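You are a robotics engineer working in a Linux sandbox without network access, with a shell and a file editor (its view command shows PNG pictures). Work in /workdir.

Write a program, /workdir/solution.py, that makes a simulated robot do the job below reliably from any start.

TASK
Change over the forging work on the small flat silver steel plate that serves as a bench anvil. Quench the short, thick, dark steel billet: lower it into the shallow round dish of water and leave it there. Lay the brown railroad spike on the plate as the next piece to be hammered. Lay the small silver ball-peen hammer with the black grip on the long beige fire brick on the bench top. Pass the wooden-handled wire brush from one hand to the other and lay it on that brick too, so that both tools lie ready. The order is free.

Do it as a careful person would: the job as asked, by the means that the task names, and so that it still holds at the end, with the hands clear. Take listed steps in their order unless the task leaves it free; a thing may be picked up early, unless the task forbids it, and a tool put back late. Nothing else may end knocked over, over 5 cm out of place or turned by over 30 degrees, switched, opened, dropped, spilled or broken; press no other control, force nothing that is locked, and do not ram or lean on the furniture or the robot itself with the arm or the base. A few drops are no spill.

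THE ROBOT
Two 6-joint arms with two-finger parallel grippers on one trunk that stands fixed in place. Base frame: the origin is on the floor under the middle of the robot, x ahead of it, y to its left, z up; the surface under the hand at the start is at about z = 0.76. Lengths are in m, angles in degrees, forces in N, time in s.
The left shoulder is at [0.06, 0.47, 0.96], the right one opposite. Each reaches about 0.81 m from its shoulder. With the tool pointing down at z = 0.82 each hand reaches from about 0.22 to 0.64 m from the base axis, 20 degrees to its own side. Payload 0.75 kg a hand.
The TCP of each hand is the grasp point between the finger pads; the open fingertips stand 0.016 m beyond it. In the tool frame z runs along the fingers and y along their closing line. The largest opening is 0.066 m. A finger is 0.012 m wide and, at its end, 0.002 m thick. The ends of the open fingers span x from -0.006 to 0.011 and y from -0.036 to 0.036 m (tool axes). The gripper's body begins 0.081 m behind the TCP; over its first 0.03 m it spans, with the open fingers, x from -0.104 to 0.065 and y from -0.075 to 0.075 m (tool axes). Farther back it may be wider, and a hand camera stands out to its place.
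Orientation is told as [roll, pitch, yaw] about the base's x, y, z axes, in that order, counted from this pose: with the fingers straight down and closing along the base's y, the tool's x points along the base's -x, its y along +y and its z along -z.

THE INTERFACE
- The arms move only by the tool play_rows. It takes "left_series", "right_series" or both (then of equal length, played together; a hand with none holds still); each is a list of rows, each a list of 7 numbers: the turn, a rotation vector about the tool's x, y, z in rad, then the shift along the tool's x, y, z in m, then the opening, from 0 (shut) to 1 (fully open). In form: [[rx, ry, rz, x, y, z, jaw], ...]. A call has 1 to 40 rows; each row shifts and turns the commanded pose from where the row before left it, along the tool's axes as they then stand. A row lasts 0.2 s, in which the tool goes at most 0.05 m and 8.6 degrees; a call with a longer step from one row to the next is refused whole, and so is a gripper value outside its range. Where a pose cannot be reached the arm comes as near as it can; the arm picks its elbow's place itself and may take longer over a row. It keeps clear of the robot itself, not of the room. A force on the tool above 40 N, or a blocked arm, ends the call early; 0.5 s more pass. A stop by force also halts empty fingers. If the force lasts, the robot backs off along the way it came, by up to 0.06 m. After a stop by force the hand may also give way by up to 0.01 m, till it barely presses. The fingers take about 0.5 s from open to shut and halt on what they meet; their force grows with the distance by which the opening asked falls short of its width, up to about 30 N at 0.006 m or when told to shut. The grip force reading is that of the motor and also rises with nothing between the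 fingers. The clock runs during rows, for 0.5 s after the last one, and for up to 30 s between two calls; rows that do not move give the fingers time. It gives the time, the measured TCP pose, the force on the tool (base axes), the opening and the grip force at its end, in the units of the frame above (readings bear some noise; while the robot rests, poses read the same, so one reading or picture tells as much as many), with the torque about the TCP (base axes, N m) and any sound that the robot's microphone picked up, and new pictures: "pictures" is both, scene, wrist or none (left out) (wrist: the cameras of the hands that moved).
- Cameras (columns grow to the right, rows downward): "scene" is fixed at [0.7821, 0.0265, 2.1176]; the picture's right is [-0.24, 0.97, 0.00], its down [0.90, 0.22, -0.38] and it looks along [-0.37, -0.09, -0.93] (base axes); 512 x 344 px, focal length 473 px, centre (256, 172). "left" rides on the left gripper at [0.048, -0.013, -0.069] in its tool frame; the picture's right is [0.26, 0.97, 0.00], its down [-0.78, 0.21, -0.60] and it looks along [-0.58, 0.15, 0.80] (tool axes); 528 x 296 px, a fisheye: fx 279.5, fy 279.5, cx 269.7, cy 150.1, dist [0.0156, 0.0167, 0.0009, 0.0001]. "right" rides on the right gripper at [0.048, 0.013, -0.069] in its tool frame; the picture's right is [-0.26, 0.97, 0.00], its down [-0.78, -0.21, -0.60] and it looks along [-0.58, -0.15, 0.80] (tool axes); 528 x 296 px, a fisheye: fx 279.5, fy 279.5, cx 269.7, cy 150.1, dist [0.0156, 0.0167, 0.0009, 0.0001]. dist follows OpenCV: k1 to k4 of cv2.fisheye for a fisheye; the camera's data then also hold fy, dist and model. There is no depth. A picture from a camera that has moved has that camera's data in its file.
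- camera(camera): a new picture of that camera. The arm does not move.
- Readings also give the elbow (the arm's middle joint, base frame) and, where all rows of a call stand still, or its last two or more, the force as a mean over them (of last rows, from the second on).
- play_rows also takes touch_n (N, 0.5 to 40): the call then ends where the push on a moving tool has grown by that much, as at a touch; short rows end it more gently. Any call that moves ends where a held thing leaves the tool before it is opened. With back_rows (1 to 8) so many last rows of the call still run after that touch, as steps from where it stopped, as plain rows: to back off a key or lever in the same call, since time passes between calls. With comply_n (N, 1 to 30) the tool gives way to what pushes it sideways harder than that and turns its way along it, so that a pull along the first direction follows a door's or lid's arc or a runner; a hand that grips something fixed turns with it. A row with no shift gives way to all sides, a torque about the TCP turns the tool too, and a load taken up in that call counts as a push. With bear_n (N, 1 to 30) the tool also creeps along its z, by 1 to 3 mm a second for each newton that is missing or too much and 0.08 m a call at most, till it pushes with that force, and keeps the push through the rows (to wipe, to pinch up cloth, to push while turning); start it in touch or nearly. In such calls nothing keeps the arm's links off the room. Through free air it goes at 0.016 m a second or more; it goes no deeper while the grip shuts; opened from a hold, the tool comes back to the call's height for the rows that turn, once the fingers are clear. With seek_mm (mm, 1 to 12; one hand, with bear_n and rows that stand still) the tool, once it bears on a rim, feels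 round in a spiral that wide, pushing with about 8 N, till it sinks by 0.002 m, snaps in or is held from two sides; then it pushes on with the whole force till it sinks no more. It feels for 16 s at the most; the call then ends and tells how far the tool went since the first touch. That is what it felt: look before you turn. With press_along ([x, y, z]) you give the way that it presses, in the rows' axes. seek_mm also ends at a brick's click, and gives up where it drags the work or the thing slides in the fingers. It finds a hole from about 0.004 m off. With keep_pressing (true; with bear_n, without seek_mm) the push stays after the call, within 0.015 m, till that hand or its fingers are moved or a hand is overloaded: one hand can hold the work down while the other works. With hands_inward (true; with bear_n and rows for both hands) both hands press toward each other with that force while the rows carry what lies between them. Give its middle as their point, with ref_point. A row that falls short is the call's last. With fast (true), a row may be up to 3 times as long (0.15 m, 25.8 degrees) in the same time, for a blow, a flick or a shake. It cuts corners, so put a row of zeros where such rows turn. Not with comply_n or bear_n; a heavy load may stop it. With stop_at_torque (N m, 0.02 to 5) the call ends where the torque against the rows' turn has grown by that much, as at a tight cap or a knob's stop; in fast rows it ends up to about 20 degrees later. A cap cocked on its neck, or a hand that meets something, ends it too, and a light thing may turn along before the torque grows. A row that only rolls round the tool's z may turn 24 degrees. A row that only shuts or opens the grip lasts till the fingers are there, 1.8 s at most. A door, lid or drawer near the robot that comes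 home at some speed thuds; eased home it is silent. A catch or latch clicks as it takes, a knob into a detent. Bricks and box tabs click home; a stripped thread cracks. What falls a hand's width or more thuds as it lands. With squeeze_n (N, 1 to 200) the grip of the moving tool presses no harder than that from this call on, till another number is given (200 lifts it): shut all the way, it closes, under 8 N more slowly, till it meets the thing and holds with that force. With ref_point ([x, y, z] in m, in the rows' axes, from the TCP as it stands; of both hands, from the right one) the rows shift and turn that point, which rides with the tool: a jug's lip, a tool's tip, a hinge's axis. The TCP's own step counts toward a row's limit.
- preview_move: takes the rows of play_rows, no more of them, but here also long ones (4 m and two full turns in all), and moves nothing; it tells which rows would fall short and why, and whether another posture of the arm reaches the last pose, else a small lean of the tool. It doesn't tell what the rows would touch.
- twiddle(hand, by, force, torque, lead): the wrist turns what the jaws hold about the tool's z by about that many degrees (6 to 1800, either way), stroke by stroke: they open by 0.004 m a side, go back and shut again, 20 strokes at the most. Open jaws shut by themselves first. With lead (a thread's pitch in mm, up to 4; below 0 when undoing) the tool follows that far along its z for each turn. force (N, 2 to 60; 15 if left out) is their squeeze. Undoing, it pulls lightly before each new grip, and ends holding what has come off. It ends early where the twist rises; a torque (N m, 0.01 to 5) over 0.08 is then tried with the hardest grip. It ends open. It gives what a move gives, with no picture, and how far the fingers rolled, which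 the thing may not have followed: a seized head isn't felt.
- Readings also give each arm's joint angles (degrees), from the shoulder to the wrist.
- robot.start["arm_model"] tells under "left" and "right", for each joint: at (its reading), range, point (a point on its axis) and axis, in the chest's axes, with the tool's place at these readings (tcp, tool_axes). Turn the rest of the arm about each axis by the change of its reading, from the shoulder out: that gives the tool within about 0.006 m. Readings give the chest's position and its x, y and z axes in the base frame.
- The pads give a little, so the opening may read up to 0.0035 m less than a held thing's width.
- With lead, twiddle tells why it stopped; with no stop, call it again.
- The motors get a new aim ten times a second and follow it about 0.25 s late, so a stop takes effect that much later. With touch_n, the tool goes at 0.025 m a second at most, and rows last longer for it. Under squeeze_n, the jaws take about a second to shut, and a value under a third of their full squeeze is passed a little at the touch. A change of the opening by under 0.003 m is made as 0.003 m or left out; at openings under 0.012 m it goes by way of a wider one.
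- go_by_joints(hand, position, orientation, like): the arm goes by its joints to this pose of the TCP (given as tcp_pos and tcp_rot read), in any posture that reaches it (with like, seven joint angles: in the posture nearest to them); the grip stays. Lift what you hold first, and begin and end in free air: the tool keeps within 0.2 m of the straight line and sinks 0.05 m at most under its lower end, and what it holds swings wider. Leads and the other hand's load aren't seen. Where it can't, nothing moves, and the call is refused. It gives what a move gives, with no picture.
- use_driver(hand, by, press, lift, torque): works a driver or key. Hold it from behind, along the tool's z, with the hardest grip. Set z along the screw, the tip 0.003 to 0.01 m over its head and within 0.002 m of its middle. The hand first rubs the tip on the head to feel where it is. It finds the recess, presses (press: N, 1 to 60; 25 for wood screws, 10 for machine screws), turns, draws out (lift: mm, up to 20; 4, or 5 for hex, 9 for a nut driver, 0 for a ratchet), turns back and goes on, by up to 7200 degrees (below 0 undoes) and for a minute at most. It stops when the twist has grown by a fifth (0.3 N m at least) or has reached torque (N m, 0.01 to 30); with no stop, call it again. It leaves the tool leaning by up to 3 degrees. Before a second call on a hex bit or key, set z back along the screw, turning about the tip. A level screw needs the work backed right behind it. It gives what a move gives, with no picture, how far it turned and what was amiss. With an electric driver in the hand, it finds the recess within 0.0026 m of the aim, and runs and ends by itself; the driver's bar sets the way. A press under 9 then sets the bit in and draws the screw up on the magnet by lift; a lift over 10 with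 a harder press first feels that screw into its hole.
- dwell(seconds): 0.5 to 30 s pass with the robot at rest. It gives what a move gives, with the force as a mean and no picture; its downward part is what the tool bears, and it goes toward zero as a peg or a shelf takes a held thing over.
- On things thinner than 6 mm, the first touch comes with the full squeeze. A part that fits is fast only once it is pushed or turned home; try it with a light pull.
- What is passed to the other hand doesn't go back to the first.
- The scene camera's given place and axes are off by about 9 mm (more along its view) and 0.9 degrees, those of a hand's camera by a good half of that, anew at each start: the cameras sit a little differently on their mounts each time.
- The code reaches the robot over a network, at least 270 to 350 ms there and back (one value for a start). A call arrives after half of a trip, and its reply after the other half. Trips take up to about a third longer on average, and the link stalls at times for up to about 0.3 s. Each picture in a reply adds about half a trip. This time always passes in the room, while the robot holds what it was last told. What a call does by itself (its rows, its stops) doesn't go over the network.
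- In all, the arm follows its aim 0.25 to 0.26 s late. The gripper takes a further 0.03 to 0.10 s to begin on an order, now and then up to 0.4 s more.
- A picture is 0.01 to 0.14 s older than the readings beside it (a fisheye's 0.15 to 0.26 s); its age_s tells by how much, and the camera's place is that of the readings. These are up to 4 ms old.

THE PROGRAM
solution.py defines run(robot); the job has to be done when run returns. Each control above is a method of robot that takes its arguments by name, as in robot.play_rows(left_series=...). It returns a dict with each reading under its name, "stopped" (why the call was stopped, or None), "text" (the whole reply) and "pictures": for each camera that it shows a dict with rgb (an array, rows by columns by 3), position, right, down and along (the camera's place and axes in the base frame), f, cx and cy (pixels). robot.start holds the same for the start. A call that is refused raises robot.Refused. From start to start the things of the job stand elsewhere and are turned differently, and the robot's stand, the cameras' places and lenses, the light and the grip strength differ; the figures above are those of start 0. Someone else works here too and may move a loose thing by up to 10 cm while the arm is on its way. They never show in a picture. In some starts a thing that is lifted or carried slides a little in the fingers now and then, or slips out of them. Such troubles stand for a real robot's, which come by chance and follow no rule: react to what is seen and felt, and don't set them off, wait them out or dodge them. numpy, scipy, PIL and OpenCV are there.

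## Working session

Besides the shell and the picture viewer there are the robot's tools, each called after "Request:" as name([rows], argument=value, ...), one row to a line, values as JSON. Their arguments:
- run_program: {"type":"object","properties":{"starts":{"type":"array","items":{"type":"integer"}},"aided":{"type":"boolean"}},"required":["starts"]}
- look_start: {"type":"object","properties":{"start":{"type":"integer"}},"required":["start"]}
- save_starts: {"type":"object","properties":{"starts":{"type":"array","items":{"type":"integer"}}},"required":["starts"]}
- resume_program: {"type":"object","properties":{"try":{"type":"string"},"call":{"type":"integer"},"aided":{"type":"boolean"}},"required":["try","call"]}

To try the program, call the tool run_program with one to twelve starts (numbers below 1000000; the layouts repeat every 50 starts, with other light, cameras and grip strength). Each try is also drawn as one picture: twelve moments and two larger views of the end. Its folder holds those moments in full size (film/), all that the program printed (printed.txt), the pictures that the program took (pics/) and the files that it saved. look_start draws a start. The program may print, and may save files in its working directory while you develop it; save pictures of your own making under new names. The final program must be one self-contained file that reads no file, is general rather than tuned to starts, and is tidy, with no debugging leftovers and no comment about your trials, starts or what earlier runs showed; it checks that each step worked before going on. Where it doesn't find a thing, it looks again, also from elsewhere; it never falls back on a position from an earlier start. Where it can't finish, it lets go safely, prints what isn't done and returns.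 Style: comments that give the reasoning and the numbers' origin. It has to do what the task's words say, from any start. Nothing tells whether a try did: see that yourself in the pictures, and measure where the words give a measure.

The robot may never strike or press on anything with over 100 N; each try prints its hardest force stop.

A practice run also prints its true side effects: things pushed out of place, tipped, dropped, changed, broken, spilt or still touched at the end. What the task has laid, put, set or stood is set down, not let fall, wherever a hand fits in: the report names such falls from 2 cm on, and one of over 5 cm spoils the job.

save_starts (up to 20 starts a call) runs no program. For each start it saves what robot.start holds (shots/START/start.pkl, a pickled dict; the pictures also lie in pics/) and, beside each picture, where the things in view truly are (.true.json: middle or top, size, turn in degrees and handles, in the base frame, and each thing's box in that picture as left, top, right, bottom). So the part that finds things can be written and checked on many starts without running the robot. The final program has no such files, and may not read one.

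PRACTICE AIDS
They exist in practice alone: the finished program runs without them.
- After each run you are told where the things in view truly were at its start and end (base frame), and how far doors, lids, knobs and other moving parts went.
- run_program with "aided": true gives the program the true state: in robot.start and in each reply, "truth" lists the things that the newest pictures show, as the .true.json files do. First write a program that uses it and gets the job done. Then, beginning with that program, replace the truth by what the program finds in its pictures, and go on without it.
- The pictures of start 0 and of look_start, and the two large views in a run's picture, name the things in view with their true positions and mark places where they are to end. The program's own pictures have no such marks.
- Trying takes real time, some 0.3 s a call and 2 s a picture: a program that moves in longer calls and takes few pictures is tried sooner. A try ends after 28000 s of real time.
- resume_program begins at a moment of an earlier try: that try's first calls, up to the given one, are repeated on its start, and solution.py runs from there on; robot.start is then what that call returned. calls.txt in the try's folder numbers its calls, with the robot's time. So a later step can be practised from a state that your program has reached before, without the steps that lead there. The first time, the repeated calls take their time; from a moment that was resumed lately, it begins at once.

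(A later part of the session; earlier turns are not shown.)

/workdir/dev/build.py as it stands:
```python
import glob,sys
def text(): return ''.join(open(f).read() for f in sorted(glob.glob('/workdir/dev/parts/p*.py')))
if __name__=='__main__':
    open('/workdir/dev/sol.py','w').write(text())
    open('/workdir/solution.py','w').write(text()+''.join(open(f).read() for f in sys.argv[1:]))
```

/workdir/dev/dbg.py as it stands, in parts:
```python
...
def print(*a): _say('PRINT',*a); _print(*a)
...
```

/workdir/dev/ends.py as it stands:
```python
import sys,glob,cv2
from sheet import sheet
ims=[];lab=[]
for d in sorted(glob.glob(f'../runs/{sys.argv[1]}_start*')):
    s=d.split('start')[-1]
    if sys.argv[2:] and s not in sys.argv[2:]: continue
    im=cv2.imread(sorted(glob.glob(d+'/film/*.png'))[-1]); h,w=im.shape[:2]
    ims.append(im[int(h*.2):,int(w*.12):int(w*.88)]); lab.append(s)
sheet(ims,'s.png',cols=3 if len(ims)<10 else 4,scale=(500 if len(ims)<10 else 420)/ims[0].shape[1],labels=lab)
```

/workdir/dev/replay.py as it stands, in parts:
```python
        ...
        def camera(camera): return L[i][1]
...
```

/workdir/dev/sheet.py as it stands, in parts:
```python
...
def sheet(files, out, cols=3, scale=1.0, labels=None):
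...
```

```bash
cd /workdir/dev; cp s.png s_ends.png; cat sheet.py; python3 - <<'E'
import cv2
from sheet import sheet
d='../runs/040_start2008/pics/'
n=['041_scene','051_left','056_left','062_scene','065_left','070_left','080_scene','082_left']
sheet([cv2.imread(d+x+'.png') for x in n],'s.png',cols=3,scale=1.0,labels=n)
E
cat mkres.py; cat res.py | head -60; cat dbg.py | head -80
```

```text
import sys, cv2, numpy as np
def sheet(files, out, cols=3, scale=1.0, labels=None):
    ims=[]
    for i,f in enumerate(files):
        im=cv2.imread(f) if isinstance(f,str) else f
        im=cv2.resize(im,None,fx=scale,fy=scale,interpolation=cv2.INTER_CUBIC)
        cv2.putText(im,str(labels[i] if labels else i),(5,18),0,0.6,(0,255,255),2)
        ims.append(im)
    h=max(i.shape[0] for i in ims); w=max(i.shape[1] for i in ims)
    rows=(len(ims)+cols-1)//cols
    S=np.zeros((rows*h,cols*w,3),np.uint8)
    for k,im in enumerate(ims):
        S[k//cols*h:k//cols*h+im.shape[0],k%cols*w:k%cols*w+im.shape[1]]=im
    cv2.imwrite(out,S)
if __name__=='__main__':
    sheet([f'shots/{i}/pics/000_scene.png' for i in range(12)],'dev/s0.png',labels=list(range(12)))
import pickle,sys
S=pickle.load(open('../runs/'+sys.argv[1]+'/log.pkl','rb'))[0][1]
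keep={k:S[k] for k in ('arm_model','chest position')}
open('res.py','w').write(f'''

_run0=run
class _Resumed:
    def __init__(s,robot):
        s.r=robot; s.Refused=robot.Refused; st={{**{keep!r},**{{k:v for k,v in robot.start.items() if k not in ('arm_model',)}}}}; pics={{}}
        for c in ('left','right','scene'):
            r=robot.camera(camera=c); pics.update(r['pictures']); st.update(r)
        st['pictures']=pics; s.start=st
    def __getattr__(s,n): return getattr(s.r,n)
_init=Job.__init__
def _init2(self,robot):
    _init(self,robot); self.laid=set({sys.argv[2].split(',')!r}); self.cell.fallen={{'brush'}}
Job.__init__=_init2
def run(robot): _run0(_Resumed(robot))
''')


_run0=run
class _Resumed:
    def __init__(s,robot):
        s.r=robot; s.Refused=robot.Refused; st={**{'arm_model': {'left': {'at': [21.26, 8.39, 0.0, 84.09, -0.07, 88.3, 21.18], 'range': [[-175.0, 175.0], [-104.0, 70.0], [0.0, 0.0], [2.0, 178.0], [-175.0, 175.0], [-105.0, 126.0], [-175.0, 175.0]], 'point': [[0.06, 0.47, -0.048], [0.06, 0.47, 0.0], [0.06, 0.47, 0.0], [0.1557, 0.4328, 0.2881], [0.3419, 0.3603, 0.2794], [0.435, 0.3241, 0.2751], [0.4338, 0.3247, 0.1703]], 'axis': [[0.0, 0.0, -1.0], [0.3626, 0.932, 0.0], [0.0, 0.0, 0.0], [0.3626, 0.932, 0.0], [-0.9311, 0.3622, 0.0434], [0.3626, 0.9319, 0.0013], [0.0124, -0.0062, 0.9999]], 'slides': [False, False, False, False, False, False, False], 'tcp': [0.4327, 0.3253, 0.0753], 'tool_axes': [[-0.9999, 0.0006, 0.0116], [0.0006, 1.0, 0.0062], [-0.0116, 0.0062, -0.9999]]}, 'right': {'at': [52.93, 21.53, 0.0, 74.34, -0.09, 84.77, 52.85], 'range': [[-175.0, 175.0], [-104.0, 70.0], [0.0, 0.0], [2.0, 178.0], [-175.0, 175.0], [-105.0, 126.0], [-175.0, 175.0]], 'point': [[0.06, -0.47, -0.0481], [0.06, -0.47, 0.0], [0.06, -0.47, 0.0], [0.1598, -0.338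, 0.2572], [0.2797, -0.1792, 0.2368], [0.3397, -0.0999, 0.2266], [0.3391, -0.1009, 0.1218]], 'axis': [[0.0, 0.0, 1.0], [-0.7979, 0.6028, 0.0], [0.0, 0.0, 0.0], [-0.7979, 0.6028, 0.0], [0.5997, 0.7937, -0.1022], [-0.798, 0.6027, -0.0016], [-0.0053, -0.0098, -0.9999]], 'slides': [False, False, False, False, False, False, False], 'tcp': [0.3387, -0.1018, 0.0268], 'tool_axes': [[-1.0, -0.0006, 0.0046], [-0.0007, 1.0, -0.0098], [-0.0046, -0.0098, -0.9999]]}}, 'chest position': [-0.0003, -0.0001, 0.9599]},**{k:v for k,v in robot.start.items() if k not in ('arm_model',)}}; pics={}
        for c in ('left','right','scene'):
            r=robot.camera(camera=c); pics.update(r['pictures']); st.update(r)
        st['pictures']=pics; s.start=st
    def __getattr__(s,n): return getattr(s.r,n)
_init=Job.__init__
def _init2(self,robot):
    _init(self,robot); self.laid=set(['hammer']); self.cell.fallen={'brush'}
Job.__init__=_init2
def run(robot): _run0(_Resumed(robot))


import pickle as _pk, time as _time, traceback as _tb
np.set_printoptions(suppress=True, linewidth=220, precision=1)
_N={'brick':'large fire brick','dish':'flux dish','plate':'steel plate','billet':'steel billet','brush':'wire brush','spike':'railroad spike','hammer':'ball-peen hammer'}
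_S={}
def _p(P): return None if P is None else '['+' '.join(f'{v:.0f}' for v in np.r_[P[:3]*1000,np.degrees(P[3:])])+']'
def _f(a):
    if isinstance(a,Arm): return a.hand
    if isinstance(a,np.ndarray) and a.shape==(6,): return _p(a)
    if isinstance(a,(float,np.floating)): return f'{a:.3g}'
    if isinstance(a,Load): return f'Load({a.name},{_p(a.grip)})'
    if isinstance(a,Way): return f'Way({a.cost:.1f},{_f(a.arm)},{_p(a.grip)},{_p(a.place)})'
    if isinstance(a,View): return a.name
    if isinstance(a,Shape): return 'shape%d'%[k for v in SHAPES.values() for k,s in enumerate(v) if s is a][0]
    if isinstance(a,(list,tuple)): return '('+','.join(map(_f,a))+')' if len(a)<8 else f'<{len(a)}>'
    return str(a)[:40].replace('\n','')
def _say(*a): _S['trace'].append(f"{len(_S['log'])-1:3d} t{_S['log'][-1][1].get('t',0):.0f} "+' '.join(map(str,a)))
def _trace(cls,name,before=False):
    fn=getattr(cls,name)
    def w(self,*a,**k):
        if before: _say('>',name,*map(_f,a))
        r=fn(self,*a,**k)
        if not before: _say(' ',name,*map(_f,a),'->',_f(r))
        return r
    setattr(cls,name,w)
for _n in ('survey','transfer','grasp','deliver','hand_over','look_for','set_down'): _trace(Job,_n,True)
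for _c,_n in ((Planner,'best_pick'),(Planner,'best_pass'),(Job,'choose'),(Arm,'land'),(Planner,'stand_off')): _trace(_c,_n)
_st=Cell.still_there; _sw=sweep
def sweep(*a): r=_sw(*a); _S['sw0']=_S.get('sw'); _S['sw']=r; return r
def _still(self,name,views):
    k=self.map[name]; r=_st(self,name,views); f,p=_S['sw0']; g,q=_S['sw']; sh=self.share_shown(views,self.map.shapes[name],p)
    _S['still'].append((name,[v.name for v in views],f,g,sh,r))
    if not r or f/max(sh,.01)<CONVINCING[name]*.7: _say('  still',name,_f(views),r,f'found {f:.2f} rival {g:.2f} share {sh:.2f}',_p(k),_p(q))
    return r
Cell.still_there=_still
_se=Cell.search
def _search(self,name,views,area):
    r=_se(self,name,views,area); _say('  search',name,_f(views),r,*((_f(self.map.shapes[name]),_p(self.map[name])) if r else ()),'last %.2f'%_S['sw'][0]); return r
Cell.search=_search
class _Proxy:
    def __init__(s,robot): s.r=robot; s.start=robot.start; s.Refused=robot.Refused
    def __getattr__(s,n):
        fn=getattr(s.r,n)
        def w(**k):
            r=fn(**k); j=_S.get('job'); q={**r,'args':k}
            if j and r.get('pictures'): q['state']=(j.map.x.copy(),{n:_f(v) for n,v in j.map.shapes.items()},{a.hand:a.load and (a.load.name,a.load.grip) for a in j.cell.arms})
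            if j: q['goal']={a.hand:a.goal.copy() for a in j.cell.arms}
            _S['log'].append((n,q))
            if r.get('stopped') and 'as was asked' not in r['stopped']: _say('STOP',r['stopped'])
            for key in r:
                if 'reach' in key: _say('SHORT',key[:6],r[key])
                if 'sound' in key or 'heard' in key: _say('SOUND',r[key])
            if j and r.get('truth'):
                for a in j.cell.arms:
                    for t in r['truth']:
                        if a.load and t['name']==_N[a.load.name]:
                            P=a.load_pose(); _say('    held',a.hand,a.load.name,_p(P),'true',t['centre'],t['yaw'],t['tilt'],t['foot_top_z'],'w',a.width())
            return r
        return w
_print=print
def print(*a): _say('PRINT',*a); _print(*a)
def run(robot):
    _S.update(log=[('start',robot.start)],trace=[],still=[]); t0=_time.time()
    try:
        _S['job']=j=Job(_Proxy(robot)); j.run()
    except Exception: _say(_tb.format_exc()); raise
    finally:
        import resource; _say('cpu',round(_time.process_time()),'wall',round(_time.time()-t0),'MB',resource.getrusage(resource.RUSAGE_SELF).ru_maxrss//1024)
        _pk.dump(_S['log'],open('log.pkl','wb')); _pk.dump(_S['still'],open('still.pkl','wb')); open('trace.txt','w').write('\n'.join(_S['trace'])+'\n')
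```

View /workdir/dev/s.png

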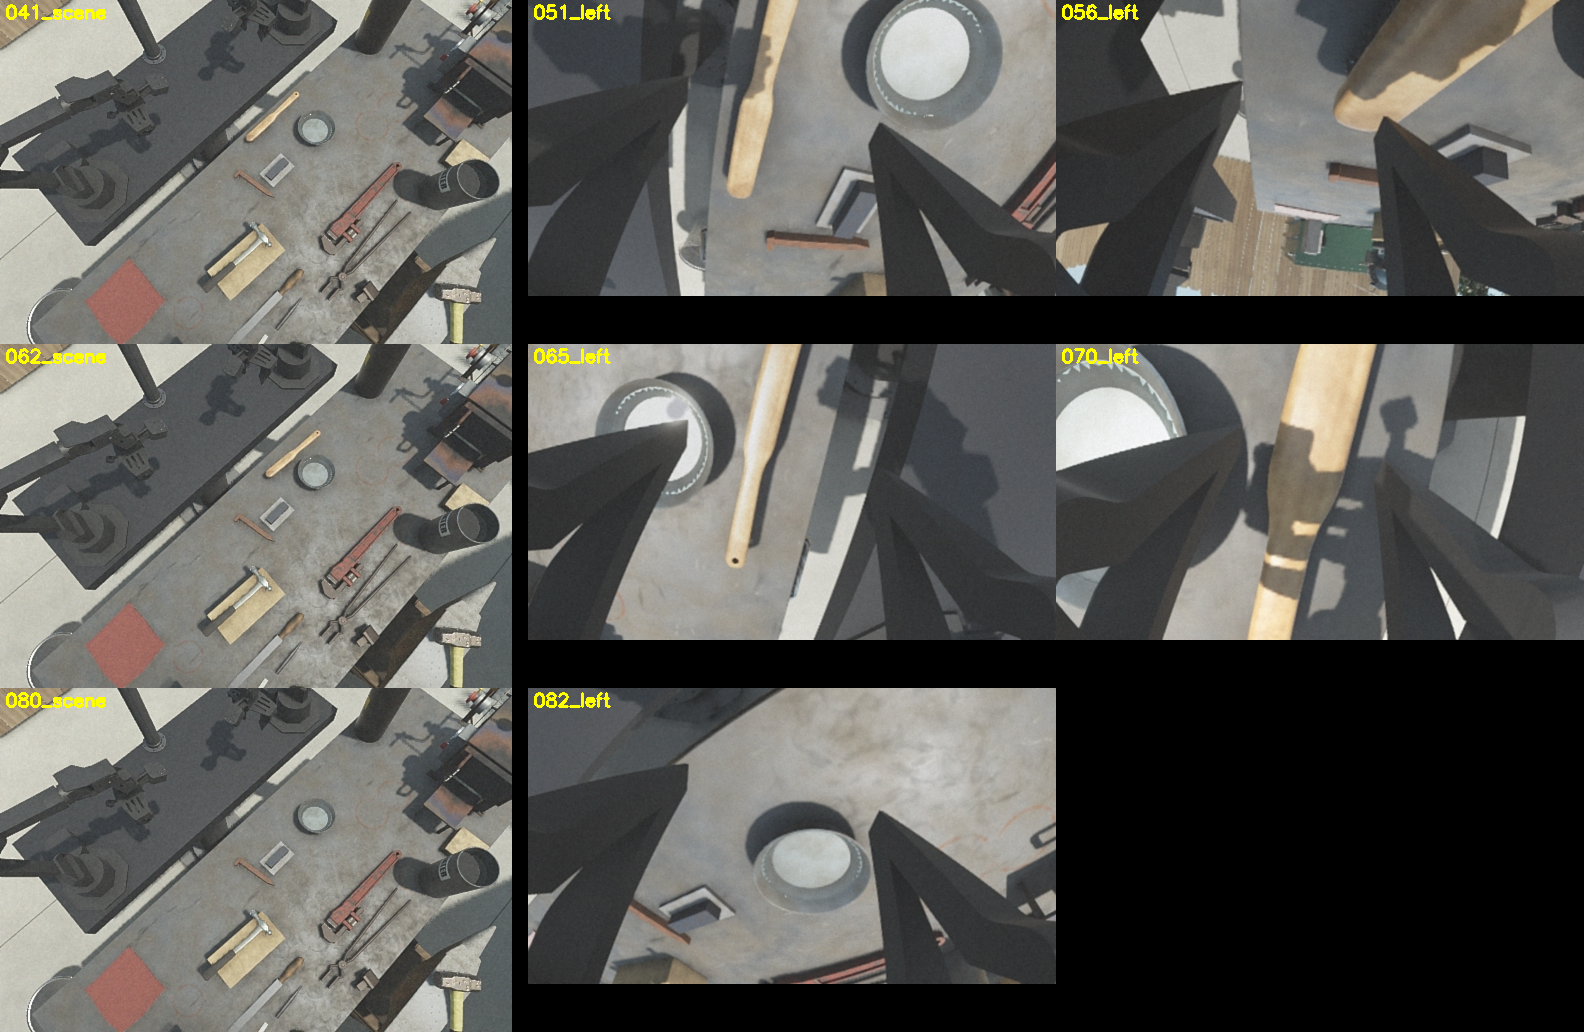

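View /workdir/dev/s_ends.png

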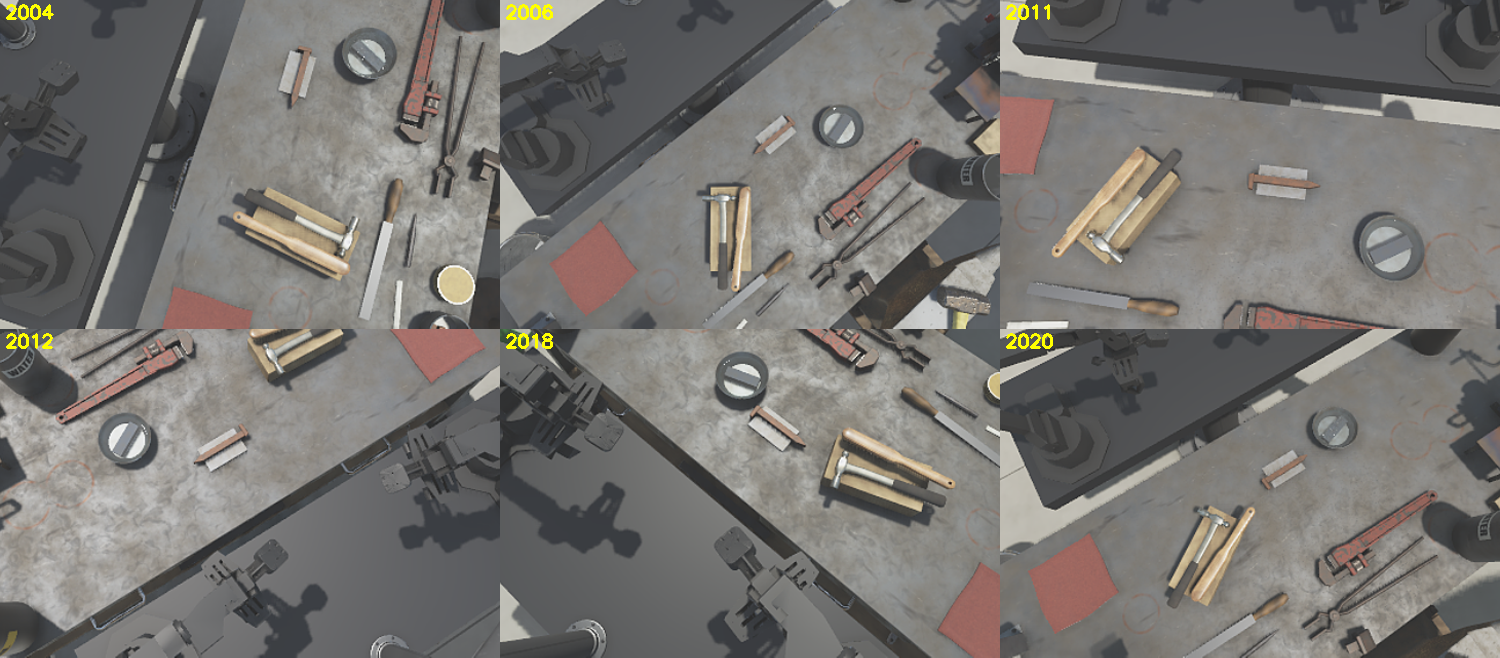

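```bash
cd /workdir/dev; cat > /workdir/solution.py <<'E'
def run(robot):
    s = robot.start
    print({k: s[k] for k in ('t', 'left_tcp_pos', 'left_tcp_rot', 'left_grip_width', 'left_grasp_force') if k in s})
    print(s.get('text', '')[:900])
    for c in ('scene', 'left'):
        r = robot.camera(camera=c)
        for t in r.get('truth', []):
            if t['name'] in ('wire brush', 'flux dish'):
                print(c, r.get('t'), t['name'], t.get('centre'), t.get('yaw'), t.get('tilt'), t.get('foot_top_z'))
E
```

```text
(no output)
```

Request:
resume_program(try="040_start2008", call=57, aided=true)

```text
start 2008: the program ran to its end; ended at 127 s after 2 calls; force stops 0; side effects: brush is still touched; picture: runs/041_start2008/film.png
truly, at the start (base frame, m): steel billet middle [0.42, 0.02, 0.779], turned -90.0 degrees; flux dish middle [0.413, 0.23, 0.781], turned -157.0 degrees; railroad spike middle [0.404, -0.078, 0.768], turned -172.0 degrees; steel plate middle [0.42, 0.02, 0.764], turned -90.0 degrees; ball-peen hammer middle [0.31, -0.294, 0.77], turned -90.0 degrees; large fire brick middle [0.567, -0.274, 0.792], turned -94.0 degrees; wire brush middle [0.27, 0.15, 0.78], turned -90.0 degrees; pipe wrench middle [0.728, 0.165, 0.773], turned -90.0 degrees
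truly, at the end (base frame, m): steel billet middle [0.42, 0.02, 0.779], turned -90.0 degrees; flux dish middle [0.413, 0.23, 0.781], turned -157.0 degrees; railroad spike middle [0.404, -0.078, 0.768], turned -172.0 degrees; steel plate middle [0.42, 0.02, 0.764], turned -90.0 degrees; ball-peen hammer middle [0.535, -0.3, 0.833], turned -95.0 degrees; large fire brick middle [0.567, -0.274, 0.792], turned -94.0 degrees; wire brush middle [0.299, 0.229, 0.834], turned -93.0 degrees; left bench drawer middle [0.378, 0.46, 0.644], slid to 0.0 (shut 0.0, open 0.33); pipe wrench middle [0.728, 0.165, 0.773], turned -90.0 degrees
truly, parts that move: right bench drawer slides from 0 (shut) to 330 (open) mm: 0 at the start, 0 to 0 on the way, 0 at the end; wrench jaw slides from -12 (shut) to 30 (open) mm: -0 at the start, -0 to -0 on the way, -0 at the end; wrench nut turns from -1080 (shut) to 2700 (open) degrees: -0 at the start, -0 to -0 on the way, -0 at the end; box jaw tongs rein turns from -7 (shut) to 28 (open) degrees: -0.1 at the start, -0.1 to -0.1 on the way, -0.1 at the end; left bench drawer slides from 0 (shut) to 330 (open) mm: 0 at the start, 0 to 0 on the way, 0 at the end
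{'t': 125.7, 'left_tcp_pos': [0.3011, 0.2167, 0.8514], 'left_tcp_rot': [4.0, 25.5, 94.2], 'left_grip_width': 0.0294, 'left_grasp_force': 33.1}
t: 125.7
left_tcp_pos: [0.3011, 0.2167, 0.8514]
left_tcp_rot: [4.0, 25.5, 94.2]
left_wrist_force: [0.0, -0.9, -11.3]
left_mean force: [-0.47, -0.88, -11.41]
left_ft_torque: [-0.08, -0.3, 0.2]
left_grip_width: 0.0294
left_grasp_force: 33.1
left_joint angles: [33.8, 6.9, 0.0, 130.2, 39.6, 36.7, 96.1]
left_elbow: [0.1391, 0.4169, 1.251]
right_tcp_pos: [0.0893, -0.2191, 1.0179]
right_tcp_rot: [0.2, 0.1, 78.2]
right_wrist_force: [0.6, 2.4, -0.1]
right_mean force: [0.62, 2.28, -0.31]
right_ft_torque: [-0.01, -0.02, 0.02]
right_grip_width: 0.0655
right_grasp_force: 0.1
right_joint angles: [83.1, -19.4, 0.0, 118.1, 0.2, 81.5, 4.9]
right_elbow: [0.055, -0.5129, 1.263]
left joints allow a turn about the tool's z of: [270.0, -80.0]
chest position: [0.0002, -0.0001, 0.96]
chest axes: [[1.0, 0.0, 0.0], [0.0, 1.0, 0.0], [0.0, 0.0, 1.0]]
scene None flux dish [0.413, 0.23, 0.781] -157.0 0 [0.76, 0.801]
scene None wire brush [0.299, 0.229, 0.833] -93.0 2 [0.81, 0.856]
left None flux dish [0.413, 0.23, 0.781] -157.0 0 [0.76, 0.801]
left None wire brush [0.299, 0.229, 0.833] -93.0 2 [0.81, 0.856]
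```

Request:
resume_program(try="040_start2008", call=59, aided=true)

```text
start 2008: the program ran to its end; ended at 130 s after 2 calls; force stops 0; side effects: brush on the floor; picture: runs/042_start2008/film.png
truly, at the start (base frame, m): steel billet middle [0.42, 0.02, 0.779], turned -90.0 degrees; flux dish middle [0.413, 0.23, 0.781], turned -157.0 degrees; railroad spike middle [0.404, -0.078, 0.768], turned -172.0 degrees; steel plate middle [0.42, 0.02, 0.764], turned -90.0 degrees; ball-peen hammer middle [0.31, -0.294, 0.77], turned -90.0 degrees; large fire brick middle [0.567, -0.274, 0.792], turned -94.0 degrees; wire brush middle [0.27, 0.15, 0.78], turned -90.0 degrees; pipe wrench middle [0.728, 0.165, 0.773], turned -90.0 degrees
truly, at the end (base frame, m): steel billet middle [0.42, 0.02, 0.779], turned -90.0 degrees; flux dish middle [0.413, 0.23, 0.781], turned -157.0 degrees; railroad spike middle [0.404, -0.078, 0.768], turned -172.0 degrees; steel plate middle [0.42, 0.02, 0.764], turned -90.0 degrees; ball-peen hammer middle [0.535, -0.3, 0.833], turned -95.0 degrees; large fire brick middle [0.567, -0.274, 0.792], turned -94.0 degrees; left bench drawer middle [0.378, 0.46, 0.644], slid to 0.0 (shut 0.0, open 0.33); pipe wrench middle [0.728, 0.165, 0.773], turned -90.0 degrees
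truly, parts that move: left bench drawer slides from 0 (shut) to 330 (open) mm: 0 at the start, 0 to 0 on the way, 0 at the end
{'t': 129.3, 'left_tcp_pos': [0.3065, 0.2109, 0.8694], 'left_tcp_rot': [1.5, 27.6, 92.4], 'left_grip_width': 0.0179, 'left_grasp_force': 0.1}
t: 129.3
left_tcp_pos: [0.3065, 0.2109, 0.8694]
left_tcp_rot: [1.5, 27.6, 92.4]
left_wrist_force: [0.0, -1.5, 1.4]
left_mean force: [0.14, -1.36, 1.15]
left_ft_torque: [0.04, -0.04, -0.05]
left_grip_width: 0.0179
left_grasp_force: 0.1
left_joint angles: [33.8, 4.4, 0.0, 129.6, 40.2, 37.2, 95.1]
left_elbow: [0.1291, 0.4239, 1.254]
right_tcp_pos: [0.0893, -0.2191, 1.018]
right_tcp_rot: [0.2, 0.1, 78.2]
right_wrist_force: [-0.3, -0.8, 0.6]
right_mean force: [-0.35, -0.9, 0.34]
right_ft_torque: [-0.11, -0.08, 0.0]
right_grip_width: 0.0655
right_grasp_force: 0.1
right_joint angles: [83.1, -19.4, 0.0, 118.1, 0.2, 81.5, 4.9]
right_elbow: [0.055, -0.5129, 1.263]
left joints allow a turn about the tool's z of: [270.0, -80.0]
chest position: [0.0002, -0.0001, 0.96]
chest axes: [[1.0, 0.0, 0.0], [0.0, 1.0, 0.0], [0.0, 0.0, 1.0]]
heard: thud, thud
scene None flux dish [0.413, 0.23, 0.781] -157.0 0 [0.76, 0.801]
scene None wire brush [0.047, 0.469, 0.014] -70.0 83 [-0.003, 0.032]
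left None flux dish [0.413, 0.23, 0.781] -157.0 0 [0.76, 0.801]
left None wire brush [0.047, 0.469, 0.014] -70.0 83 [-0.003, 0.032]
```

Request:
resume_program(try="040_start2008", call=60, aided=true)

```text
start 2008: the program ran to its end; ended at 133 s after 2 calls; force stops 0; side effects: brush on the floor; picture: runs/043_start2008/film.png
truly, at the start (base frame, m): steel billet middle [0.42, 0.02, 0.779], turned -90.0 degrees; flux dish middle [0.413, 0.23, 0.781], turned -157.0 degrees; railroad spike middle [0.404, -0.078, 0.768], turned -172.0 degrees; steel plate middle [0.42, 0.02, 0.764], turned -90.0 degrees; ball-peen hammer middle [0.31, -0.294, 0.77], turned -90.0 degrees; large fire brick middle [0.567, -0.274, 0.792], turned -94.0 degrees; wire brush middle [0.27, 0.15, 0.78], turned -90.0 degrees; pipe wrench middle [0.728, 0.165, 0.773], turned -90.0 degrees
truly, at the end (base frame, m): steel billet middle [0.42, 0.02, 0.779], turned -90.0 degrees; flux dish middle [0.413, 0.23, 0.781], turned -157.0 degrees; railroad spike middle [0.404, -0.078, 0.768], turned -172.0 degrees; steel plate middle [0.42, 0.02, 0.764], turned -90.0 degrees; ball-peen hammer middle [0.535, -0.3, 0.833], turned -95.0 degrees; large fire brick middle [0.567, -0.274, 0.792], turned -94.0 degrees; left bench drawer middle [0.378, 0.46, 0.644], slid to 0.0 (shut 0.0, open 0.33); pipe wrench middle [0.728, 0.165, 0.773], turned -90.0 degrees
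truly, parts that move: left bench drawer slides from 0 (shut) to 330 (open) mm: 0 at the start, 0 to 0 on the way, 0 at the end
{'t': 131.6, 'left_tcp_pos': [0.304, 0.2116, 0.9224], 'left_tcp_rot': [2.9, 27.0, 92.9], 'left_grip_width': 0.0179, 'left_grasp_force': 0.1}
t: 131.6
left_tcp_pos: [0.304, 0.2116, 0.9224]
left_tcp_rot: [2.9, 27.0, 92.9]
left_wrist_force: [-1.7, -0.8, -7.4]
left_mean force: [-0.29, -0.69, -8.46]
left_ft_torque: [-0.03, -0.36, 0.12]
left_grip_width: 0.0179
left_grasp_force: 0.1
left_joint angles: [33.8, -2.2, 0.0, 124.9, 32.3, 47.6, 105.9]
left_elbow: [0.1001, 0.4429, 1.262]
right_tcp_pos: [0.0893, -0.2191, 1.018]
right_tcp_rot: [0.2, 0.1, 78.2]
right_wrist_force: [-0.2, -0.7, 0.5]
right_mean force: [-0.22, -0.86, 0.35]
right_ft_torque: [-0.1, -0.07, 0.0]
right_grip_width: 0.0655
right_grasp_force: 0.1
right_joint angles: [83.1, -19.4, 0.0, 118.1, 0.2, 81.5, 4.9]
right_elbow: [0.055, -0.5129, 1.263]
left joints allow a turn about the tool's z of: [280.0, -70.0]
chest position: [0.0002, -0.0001, 0.96]
chest axes: [[1.0, 0.0, 0.0], [0.0, 1.0, 0.0], [0.0, 0.0, 1.0]]
scene None flux dish [0.413, 0.23, 0.781] -157.0 0 [0.76, 0.801]
scene None wire brush [0.047, 0.469, 0.014] -70.0 83 [-0.003, 0.032]
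left None flux dish [0.413, 0.23, 0.781] -157.0 0 [0.76, 0.801]
left None wire brush [0.047, 0.469, 0.014] -70.0 83 [-0.003, 0.032]
```

```bash
cd /workdir/dev; python3 build.py; cmp /workdir/solution.py old/solution_v11.py && echo restored
```

```text
restored
```

Request:
run_program(starts=[3001,3005,3009,3013,3016,3019,3022,3024,3025,3027,3028,3029], aided=false)

```text
start 3001: the program ran to its end; ended at 262 s after 130 calls; force stops 0; side effects: none; picture: runs/044_start3001/film.png
truly, at the start (base frame, m): steel billet middle [0.42, 0.02, 0.779], turned -90.0 degrees; flux dish middle [0.478, 0.206, 0.781], turned 127.0 degrees; railroad spike middle [0.332, 0.031, 0.768], turned 94.0 degrees; steel plate middle [0.42, 0.02, 0.764], turned -90.0 degrees; ball-peen hammer middle [0.31, -0.294, 0.77], turned -90.0 degrees; large fire brick middle [0.535, -0.214, 0.792], turned 107.0 degrees; wire brush middle [0.27, 0.15, 0.78], turned -90.0 degrees
truly, at the end (base frame, m): flux dish middle [0.48, 0.203, 0.781], turned 127.0 degrees; railroad spike middle [0.416, 0.01, 0.776], turned 90.0 degrees; steel plate middle [0.42, 0.02, 0.764], turned -90.0 degrees; ball-peen hammer middle [0.513, -0.251, 0.833], turned -74.0 degrees; large fire brick middle [0.535, -0.214, 0.792], turned 106.0 degrees; wire brush middle [0.564, -0.181, 0.844], turned -76.0 degrees
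truly, parts that move: right bench drawer slides from 0 (shut) to 330 (open) mm: 0 at the start, 0 to 0 on the way, 0 at the end; wrench jaw slides from -12 (shut) to 30 (open) mm: -0 at the start, -0 to -0 on the way, -0 at the end; wrench nut turns from -1080 (shut) to 2700 (open) degrees: -0 at the start, -0 to -0 on the way, -0 at the end; box jaw tongs rein turns from -7 (shut) to 28 (open) degrees: -0.1 at the start, -0.1 to -0.1 on the way, -0.1 at the end; left bench drawer slides from 0 (shut) to 330 (open) mm: 0 at the start, 0 to 0 on the way, 0 at the end

start 3005: the program ran to its end; ended at 278 s after 129 calls; force stops 0; side effects: none; picture: runs/044_start3005/film.png
truly, at the start (base frame, m): steel billet middle [0.42, 0.02, 0.779], turned -90.0 degrees; flux dish middle [0.528, 0.265, 0.781], turned -115.0 degrees; railroad spike middle [0.289, -0.091, 0.768], turned 2.0 degrees; steel plate middle [0.42, 0.02, 0.764], turned -90.0 degrees; ball-peen hammer middle [0.31, -0.294, 0.77], turned -90.0 degrees; large fire brick middle [0.585, -0.213, 0.792], turned -72.0 degrees; wire brush middle [0.286, 0.101, 0.78], turned -81.0 degrees
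truly, at the end (base frame, m): steel billet middle [0.534, 0.263, 0.775], turned -59.0 degrees; flux dish middle [0.531, 0.262, 0.781], turned -115.0 degrees; railroad spike middle [0.419, 0.023, 0.776], turned 90.0 degrees; steel plate middle [0.42, 0.02, 0.764], turned -90.0 degrees; ball-peen hammer middle [0.564, -0.256, 0.833], turned -73.0 degrees; large fire brick middle [0.585, -0.213, 0.792], turned -72.0 degrees; wire brush middle [0.613, -0.181, 0.844], turned -79.0 degrees
truly, parts that move: right bench drawer slides from 0 (shut) to 330 (open) mm: 0 at the start, 0 to 0 on the way, 0 at the end; wrench jaw slides from -12 (shut) to 30 (open) mm: -0 at the start, -0 to -0 on the way, -0 at the end; wrench nut turns from -1080 (shut) to 2700 (open) degrees: -0 at the start, -0 to -0 on the way, -0 at the end; box jaw tongs rein turns from -7 (shut) to 28 (open) degrees: -0.1 at the start, -0.1 to -0.1 on the way, -0.1 at the end; left bench drawer slides from 0 (shut) to 330 (open) mm: 0 at the start, 0 to 0 on the way, 0 at the end; forge door turns from 0 (shut) to 100 (open) degrees: 0 at the start, 0 to 0 on the way, 0 at the end

start 3009: the program ran to its end; ended at 270 s after 131 calls; force stops 0; side effects: none; picture: runs/044_start3009/film.png
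truly, at the start (base frame, m): steel billet middle [0.42, 0.07, 0.779], turned -90.0 degrees; flux dish middle [0.468, 0.313, 0.781], turned -89.0 degrees; railroad spike middle [0.337, 0.049, 0.768], turned -90.0 degrees; steel plate middle [0.42, 0.07, 0.764], turned -90.0 degrees; ball-peen hammer middle [0.31, -0.244, 0.77], turned -90.0 degrees; large fire brick middle [0.536, -0.29, 0.792], turned -169.0 degrees; wire brush middle [0.287, 0.119, 0.78], turned -91.0 degrees
truly, at the end (base frame, m): flux dish middle [0.472, 0.311, 0.781], turned -89.0 degrees; railroad spike middle [0.432, 0.071, 0.776], turned -90.0 degrees; steel plate middle [0.42, 0.07, 0.764], turned -90.0 degrees; ball-peen hammer middle [0.504, -0.262, 0.833], turned -170.0 degrees; large fire brick middle [0.536, -0.29, 0.792], turned -169.0 degrees; wire brush middle [0.572, -0.318, 0.844], turned -169.0 degrees
truly, parts that move: right bench drawer slides from 0 (shut) to 330 (open) mm: 0 at the start, 0 to 0 on the way, 0 at the end; wrench jaw slides from -12 (shut) to 30 (open) mm: -0 at the start, -0 to -0 on the way, -0 at the end; wrench nut turns from -1080 (shut) to 2700 (open) degrees: -0 at the start, -0 to -0 on the way, -0 at the end; grinder switch turns from -22 (shut) to 22 (open) degrees: -22 at the start, -22 to -22 on the way, -22 at the end; grinding wheel turns from 0 (shut) to 360 (open) degrees: 0 at the start, 0 to 0 on the way, 0 at the end; box jaw tongs rein turns from -7 (shut) to 28 (open) degrees: -0.1 at the start, -0.1 to -0.1 on the way, -0.1 at the end

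start 3013: the program ran to its end; ended at 308 s after 150 calls; force stops 0; side effects: none; picture: runs/044_start3013/film.png
truly, at the start (base frame, m): steel billet middle [0.42, -0.03, 0.779], turned -90.0 degrees; flux dish middle [0.498, 0.13, 0.781], turned -76.0 degrees; railroad spike middle [0.337, -0.051, 0.768], turned -90.0 degrees; steel plate middle [0.42, -0.03, 0.764], turned -90.0 degrees; ball-peen hammer middle [0.31, -0.344, 0.77], turned -90.0 degrees; large fire brick middle [0.496, -0.296, 0.792], turned -117.0 degrees; wire brush middle [0.27, 0.1, 0.78], turned -90.0 degrees
truly, at the end (base frame, m): steel billet middle [0.499, 0.129, 0.775], turned -61.0 degrees; flux dish middle [0.498, 0.13, 0.781], turned -76.0 degrees; railroad spike middle [0.429, -0.021, 0.776], turned -91.0 degrees; steel plate middle [0.419, -0.03, 0.764], turned -90.0 degrees; ball-peen hammer middle [0.461, -0.304, 0.833], turned -118.0 degrees; large fire brick middle [0.496, -0.296, 0.792], turned -117.0 degrees; wire brush middle [0.54, -0.287, 0.844], turned -118.0 degrees
truly, parts that move: right bench drawer slides from 0 (shut) to 330 (open) mm: 0 at the start, 0 to 0 on the way, 0 at the end; wrench jaw slides from -12 (shut) to 30 (open) mm: -0 at the start, -0 to -0 on the way, -0 at the end; wrench nut turns from -1080 (shut) to 2700 (open) degrees: -0 at the start, -0 to -0 on the way, -0 at the end; box jaw tongs rein turns from -7 (shut) to 28 (open) degrees: -0.1 at the start, -0.1 to -0.1 on the way, -0.1 at the end; left bench drawer slides from 0 (shut) to 330 (open) mm: 0 at the start, 0 to 0 on the way, 0 at the end

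start 3016: the program ran to its end; ended at 346 s after 160 calls; force stops 0; side effects: none; picture: runs/044_start3016/film.png
truly, at the start (base frame, m): steel billet middle [0.42, -0.08, 0.779], turned -90.0 degrees; flux dish middle [0.46, 0.179, 0.781], turned 164.0 degrees; railroad spike middle [0.292, -0.168, 0.768], turned 39.0 degrees; steel plate middle [0.42, -0.08, 0.764], turned -90.0 degrees; ball-peen hammer middle [0.31, -0.394, 0.77], turned -90.0 degrees; large fire brick middle [0.544, -0.322, 0.792], turned -79.0 degrees; wire brush middle [0.249, 0.102, 0.78], turned -89.0 degrees; right bench drawer middle [0.378, -0.42, 0.644], slid to 0.0 (shut 0.0, open 0.33)
truly, at the end (base frame, m): steel billet middle [0.463, 0.177, 0.775], turned -61.0 degrees; flux dish middle [0.461, 0.178, 0.781], turned 164.0 degrees; railroad spike middle [0.418, -0.081, 0.776], turned 90.0 degrees; steel plate middle [0.42, -0.08, 0.764], turned -90.0 degrees; ball-peen hammer middle [0.521, -0.353, 0.833], turned -81.0 degrees; large fire brick middle [0.544, -0.322, 0.792], turned -79.0 degrees; wire brush middle [0.577, -0.293, 0.844], turned -86.0 degrees; oil quench can middle [0.305, 0.575, 0.93], turned -80.0 degrees
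truly, parts that move: right bench drawer slides from 0 (shut) to 330 (open) mm: 0 at the start, 0 to 0 on the way, 0 at the end; wrench jaw slides from -12 (shut) to 30 (open) mm: -0 at the start, -0 to -0 on the way, -0 at the end; wrench nut turns from -1080 (shut) to 2700 (open) degrees: -0 at the start, -0 to -0 on the way, -0 at the end; box jaw tongs rein turns from -7 (shut) to 28 (open) degrees: -0.1 at the start, -0.1 to -0.1 on the way, -0.1 at the end; left bench drawer slides from 0 (shut) to 330 (open) mm: 0 at the start, 0 to 0 on the way, 0 at the end; igniter button slides from 0 (shut) to 8 (open) mm: -0 at the start, -0 to -0 on the way, -0 at the end

start 3019: the program ran to its end; ended at 362 s after 173 calls; force stops 0; side effects: none; picture: runs/044_start3019/film.png
truly, at the start (base frame, m): steel billet middle [0.42, -0.03, 0.779], turned -90.0 degrees; flux dish middle [0.59, 0.129, 0.781], turned -180.0 degrees; railroad spike middle [0.317, -0.134, 0.768], turned -2.0 degrees; steel plate middle [0.42, -0.03, 0.764], turned -90.0 degrees; ball-peen hammer middle [0.31, -0.344, 0.77], turned -90.0 degrees; large fire brick middle [0.567, -0.216, 0.792], turned 80.0 degrees; wire brush middle [0.27, 0.1, 0.78], turned -90.0 degrees; pipe wrench middle [0.728, 0.115, 0.773], turned -90.0 degrees
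truly, at the end (base frame, m): steel billet middle [0.592, 0.129, 0.775], turned -30.0 degrees; flux dish middle [0.592, 0.127, 0.781], turned -180.0 degrees; railroad spike middle [0.416, -0.03, 0.776], turned 90.0 degrees; steel plate middle [0.42, -0.03, 0.764], turned -90.0 degrees; ball-peen hammer middle [0.532, -0.235, 0.833], turned -102.0 degrees; large fire brick middle [0.567, -0.216, 0.792], turned 80.0 degrees; wire brush middle [0.605, -0.197, 0.844], turned -101.0 degrees
truly, parts that move: right bench drawer slides from 0 (shut) to 330 (open) mm: 0 at the start, 0 to 0 on the way, 0 at the end; wrench jaw slides from -12 (shut) to 30 (open) mm: -0 at the start, -0 to -0 on the way, -0 at the end; wrench nut turns from -1080 (shut) to 2700 (open) degrees: -0 at the start, -0 to -0 on the way, -0 at the end; box jaw tongs rein turns from -7 (shut) to 28 (open) degrees: -0.1 at the start, -0.1 to -0.1 on the way, -0.1 at the end; left bench drawer slides from 0 (shut) to 330 (open) mm: 0 at the start, 0 to 0 on the way, 0 at the end

start 3022: the program ran to its end; ended at 360 s after 169 calls; force stops 0; side effects: none; picture: runs/044_start3022/film.png
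truly, at the start (base frame, m): steel billet middle [0.42, -0.03, 0.779], turned -90.0 degrees; flux dish middle [0.516, 0.134, 0.781], turned -150.0 degrees; railroad spike middle [0.343, -0.04, 0.768], turned -95.0 degrees; steel plate middle [0.42, -0.03, 0.764], turned -90.0 degrees; ball-peen hammer middle [0.31, -0.344, 0.77], turned -90.0 degrees; large fire brick middle [0.528, -0.285, 0.792], turned -41.0 degrees; wire brush middle [0.288, 0.214, 0.78], turned 76.0 degrees
truly, at the end (base frame, m): steel billet middle [0.519, 0.131, 0.775], turned -61.0 degrees; flux dish middle [0.518, 0.132, 0.781], turned -149.0 degrees; railroad spike middle [0.43, -0.022, 0.776], turned -91.0 degrees; steel plate middle [0.421, -0.03, 0.764], turned -90.0 degrees; ball-peen hammer middle [0.529, -0.328, 0.833], turned -42.0 degrees; large fire brick middle [0.528, -0.285, 0.792], turned -41.0 degrees; wire brush middle [0.539, -0.244, 0.844], turned -48.0 degrees
truly, parts that move: right bench drawer slides from 0 (shut) to 330 (open) mm: 0 at the start, 0 to 0 on the way, 0 at the end; wrench jaw slides from -12 (shut) to 30 (open) mm: -0 at the start, -0 to -0 on the way, -0 at the end; wrench nut turns from -1080 (shut) to 2700 (open) degrees: -0 at the start, -0 to -0 on the way, -0 at the end; box jaw tongs rein turns from -7 (shut) to 28 (open) degrees: -0.1 at the start, -0.1 to -0.1 on the way, -0.1 at the end; left bench drawer slides from 0 (shut) to 330 (open) mm: 0 at the start, 0 to 0 on the way, 0 at the end; igniter button slides from 0 (shut) to 8 (open) mm: -0 at the start, -0 to -0 on the way, -0 at the end

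start 3024: the program ran to its end; ended at 273 s after 131 calls; force stops 0; side effects: none; picture: runs/044_start3024/film.png
truly, at the start (base frame, m): steel billet middle [0.42, 0.07, 0.779], turned -90.0 degrees; flux dish middle [0.428, 0.371, 0.781], turned 30.0 degrees; railroad spike middle [0.292, -0.011, 0.768], turned -37.0 degrees; steel plate middle [0.42, 0.07, 0.764], turned -90.0 degrees; ball-peen hammer middle [0.31, -0.244, 0.77], turned -90.0 degrees; large fire brick middle [0.521, -0.277, 0.792], turned -147.0 degrees; wire brush middle [0.299, 0.271, 0.78], turned 90.0 degrees
truly, at the end (base frame, m): flux dish middle [0.435, 0.367, 0.781], turned 31.0 degrees; railroad spike middle [0.43, 0.07, 0.776], turned -90.0 degrees; steel plate middle [0.42, 0.07, 0.764], turned -90.0 degrees; ball-peen hammer middle [0.479, -0.26, 0.833], turned -148.0 degrees; large fire brick middle [0.521, -0.277, 0.792], turned -147.0 degrees; wire brush middle [0.526, -0.309, 0.844], turned 33.0 degrees
truly, parts that move: right bench drawer slides from 0 (shut) to 330 (open) mm: 0 at the start, 0 to 0 on the way, 0 at the end; wrench jaw slides from -12 (shut) to 30 (open) mm: -0 at the start, -0 to -0 on the way, -0 at the end; wrench nut turns from -1080 (shut) to 2700 (open) degrees: -0 at the start, -0 to -0 on the way, -0 at the end; left bench drawer slides from 0 (shut) to 330 (open) mm: 0 at the start, 0 to 0 on the way, 0 at the end; grinding wheel turns from 0 (shut) to 360 (open) degrees: 0 at the start, 0 to 0 on the way, 0 at the end; box jaw tongs rein turns from -7 (shut) to 28 (open) degrees: -0.1 at the start, -0.1 to -0.1 on the way, -0.1 at the end; igniter button slides from 0 (shut) to 8 (open) mm: -0 at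 the start, -0 to -0 on the way, -0 at the end; forge door turns from 0 (shut) to 100 (open) degrees: 0 at the start, 0 to 0 on the way, 0 at the end

start 3025: the program ran to its end; ended at 368 s after 168 calls; force stops 0; side effects: none; picture: runs/044_start3025/film.png
truly, at the start (base frame, m): steel billet middle [0.42, -0.03, 0.779], turned -90.0 degrees; flux dish middle [0.421, 0.201, 0.781], turned -113.0 degrees; railroad spike middle [0.342, -0.121, 0.768], turned 84.0 degrees; steel plate middle [0.42, -0.03, 0.764], turned -90.0 degrees; ball-peen hammer middle [0.31, -0.344, 0.77], turned -90.0 degrees; large fire brick middle [0.558, -0.231, 0.792], turned -38.0 degrees; wire brush middle [0.254, 0.222, 0.78], turned -92.0 degrees; right bench drawer middle [0.378, -0.37, 0.644], slid to 0.0 (shut 0.0, open 0.33)
truly, at the end (base frame, m): steel billet middle [0.426, 0.197, 0.775], turned -74.0 degrees; flux dish middle [0.425, 0.198, 0.781], turned -112.0 degrees; railroad spike middle [0.415, -0.031, 0.776], turned 90.0 degrees; steel plate middle [0.419, -0.03, 0.764], turned -90.0 degrees; ball-peen hammer middle [0.564, -0.275, 0.833], turned -39.0 degrees; large fire brick middle [0.558, -0.231, 0.792], turned -38.0 degrees; wire brush middle [0.599, -0.222, 0.844], turned 136.0 degrees
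truly, parts that move: right bench drawer slides from 0 (shut) to 330 (open) mm: 0 at the start, 0 to 0 on the way, 0 at the end; wrench jaw slides from -12 (shut) to 30 (open) mm: -0 at the start, -0 to -0 on the way, -0 at the end; wrench nut turns from -1080 (shut) to 2700 (open) degrees: -0 at the start, -0 to -0 on the way, -0 at the end; box jaw tongs rein turns from -7 (shut) to 28 (open) degrees: -0.1 at the start, -0.1 to -0.1 on the way, -0.1 at the end; left bench drawer slides from 0 (shut) to 330 (open) mm: 0 at the start, 0 to 0 on the way, 0 at the end
Trouble: the brush has slipped out of the left hand.

start 3027: the program ran to its end; ended at 289 s after 138 calls; force stops 0; side effects: none; picture: runs/044_start3027/film.png
truly, at the start (base frame, m): steel billet middle [0.47, 0.02, 0.779], turned -90.0 degrees; flux dish middle [0.485, 0.272, 0.781], turned 132.0 degrees; railroad spike middle [0.391, 0.01, 0.768], turned -92.0 degrees; steel plate middle [0.47, 0.02, 0.764], turned -90.0 degrees; ball-peen hammer middle [0.36, -0.294, 0.77], turned -90.0 degrees; large fire brick middle [0.546, -0.178, 0.792], turned -16.0 degrees; wire brush middle [0.307, 0.14, 0.78], turned 100.0 degrees
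truly, at the end (base frame, m): flux dish middle [0.49, 0.268, 0.781], turned 132.0 degrees; railroad spike middle [0.479, 0.019, 0.776], turned -89.0 degrees; steel plate middle [0.47, 0.02, 0.764], turned -90.0 degrees; ball-peen hammer middle [0.563, -0.219, 0.833], turned -17.0 degrees; large fire brick middle [0.546, -0.178, 0.792], turned -16.0 degrees; wire brush middle [0.537, -0.142, 0.844], turned -15.0 degrees
truly, parts that move: right bench drawer slides from 0 (shut) to 330 (open) mm: 0 at the start, 0 to 0 on the way, 0 at the end; wrench jaw slides from -12 (shut) to 30 (open) mm: -0 at the start, -0 to -0 on the way, -0 at the end; wrench nut turns from -1080 (shut) to 2700 (open) degrees: -0 at the start, -0 to -0 on the way, -0 at the end; box jaw tongs rein turns from -7 (shut) to 28 (open) degrees: -0.1 at the start, -0.1 to -0.1 on the way, -0.1 at the end; left bench drawer slides from 0 (shut) to 330 (open) mm: 0 at the start, 0 to 0 on the way, 0 at the end

start 3028: the program ran to its end; ended at 304 s after 146 calls; force stops 0; side effects: none; picture: runs/044_start3028/film.png
truly, at the start (base frame, m): steel billet middle [0.42, 0.02, 0.779], turned -90.0 degrees; flux dish middle [0.45, 0.233, 0.781], turned 0.0 degrees; railroad spike middle [0.336, -0.041, 0.768], turned -102.0 degrees; steel plate middle [0.42, 0.02, 0.764], turned -90.0 degrees; ball-peen hammer middle [0.31, -0.294, 0.77], turned -90.0 degrees; large fire brick middle [0.511, -0.333, 0.792], turned 116.0 degrees; wire brush middle [0.314, 0.193, 0.78], turned -88.0 degrees; pipe wrench middle [0.728, 0.165, 0.773], turned -90.0 degrees; right bench drawer middle [0.378, -0.32, 0.644], slid to 0.0 (shut 0.0, open 0.33); wrench nut middle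 [0.753, 0.035, 0.777], turned to -0.0 degrees (shut -1080.0, open 2700.0); wrench jaw middle [0.738, -0.018, 0.777], slid to -0.0 (shut -0.012, open 0.03)
truly, at the end (base frame, m): flux dish middle [0.451, 0.232, 0.781], turned 0.0 degrees; railroad spike middle [0.428, 0.02, 0.776], turned -90.0 degrees; steel plate middle [0.42, 0.02, 0.764], turned -90.0 degrees; ball-peen hammer middle [0.499, -0.372, 0.833], turned -65.0 degrees; large fire brick middle [0.511, -0.333, 0.792], turned 116.0 degrees; wire brush middle [0.539, -0.294, 0.844], turned -66.0 degrees
truly, parts that move: right bench drawer slides from 0 (shut) to 330 (open) mm: 0 at the start, 0 to 0 on the way, 0 at the end; wrench nut turns from -1080 (shut) to 2700 (open) degrees: -0 at the start, -0 to -0 on the way, -0 at the end; wrench jaw slides from -12 (shut) to 30 (open) mm: -0 at the start, -0 to -0 on the way, -0 at the end; left bench drawer slides from 0 (shut) to 330 (open) mm: 0 at the start, 0 to 0 on the way, 0 at the end; grinding wheel turns from 0 (shut) to 360 (open) degrees: 0 at the start, 0 to 0 on the way, 0 at the end; grinder switch turns from -22 (shut) to 22 (open) degrees: -22 at the start, -22 to -22 on the way, -22 at the end; box jaw tongs rein turns from -7 (shut) to 28 (open) degrees: -0.1 at the start, -0.1 to -0.1 on the way, -0.1 at the end

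start 3029: the program ran to its end; ended at 351 s after 165 calls; force stops 0; side effects: none; picture: runs/044_start3029/film.png
truly, at the start (base frame, m): steel billet middle [0.42, -0.03, 0.779], turned -90.0 degrees; flux dish middle [0.496, 0.233, 0.781], turned -89.0 degrees; railroad spike middle [0.345, -0.124, 0.768], turned 179.0 degrees; steel plate middle [0.42, -0.03, 0.764], turned -90.0 degrees; ball-peen hammer middle [0.31, -0.344, 0.77], turned -90.0 degrees; large fire brick middle [0.558, -0.284, 0.792], turned -13.0 degrees; wire brush middle [0.303, 0.178, 0.78], turned 123.0 degrees
truly, at the end (base frame, m): steel billet middle [0.501, 0.231, 0.775], turned -59.0 degrees; flux dish middle [0.499, 0.231, 0.781], turned -89.0 degrees; railroad spike middle [0.431, -0.018, 0.776], turned -90.0 degrees; steel plate middle [0.42, -0.03, 0.764], turned -90.0 degrees; ball-peen hammer middle [0.539, -0.242, 0.833], turned 166.0 degrees; large fire brick middle [0.558, -0.284, 0.792], turned -13.0 degrees; wire brush middle [0.571, -0.315, 0.844], turned 167.0 degrees
truly, parts that move: right bench drawer slides from 0 (shut) to 330 (open) mm: 0 at the start, 0 to 0 on the way, 0 at the end; wrench jaw slides from -12 (shut) to 30 (open) mm: -0 at the start, -0 to -0 on the way, -0 at the end; wrench nut turns from -1080 (shut) to 2700 (open) degrees: -0 at the start, -0 to -0 on the way, -0 at the end; box jaw tongs rein turns from -7 (shut) to 28 (open) degrees: -0.1 at the start, -0.1 to -0.1 on the way, -0.1 at the end; left bench drawer slides from 0 (shut) to 330 (open) mm: 0 at the start, 0 to 0 on the way, 0 at the end; forge door turns from 0 (shut) to 100 (open) degrees: 0 at the start, 0 to 0 on the way, 0 at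 the end; igniter button slides from 0 (shut) to 8 (open) mm: -0 at the start, -0 to -0 on the way, -0 at the end
```

```bash
cd /workdir/dev; python3 ends.py 044 3001 3009 3024 3025 3027 3028
```

```text
(no output)
```

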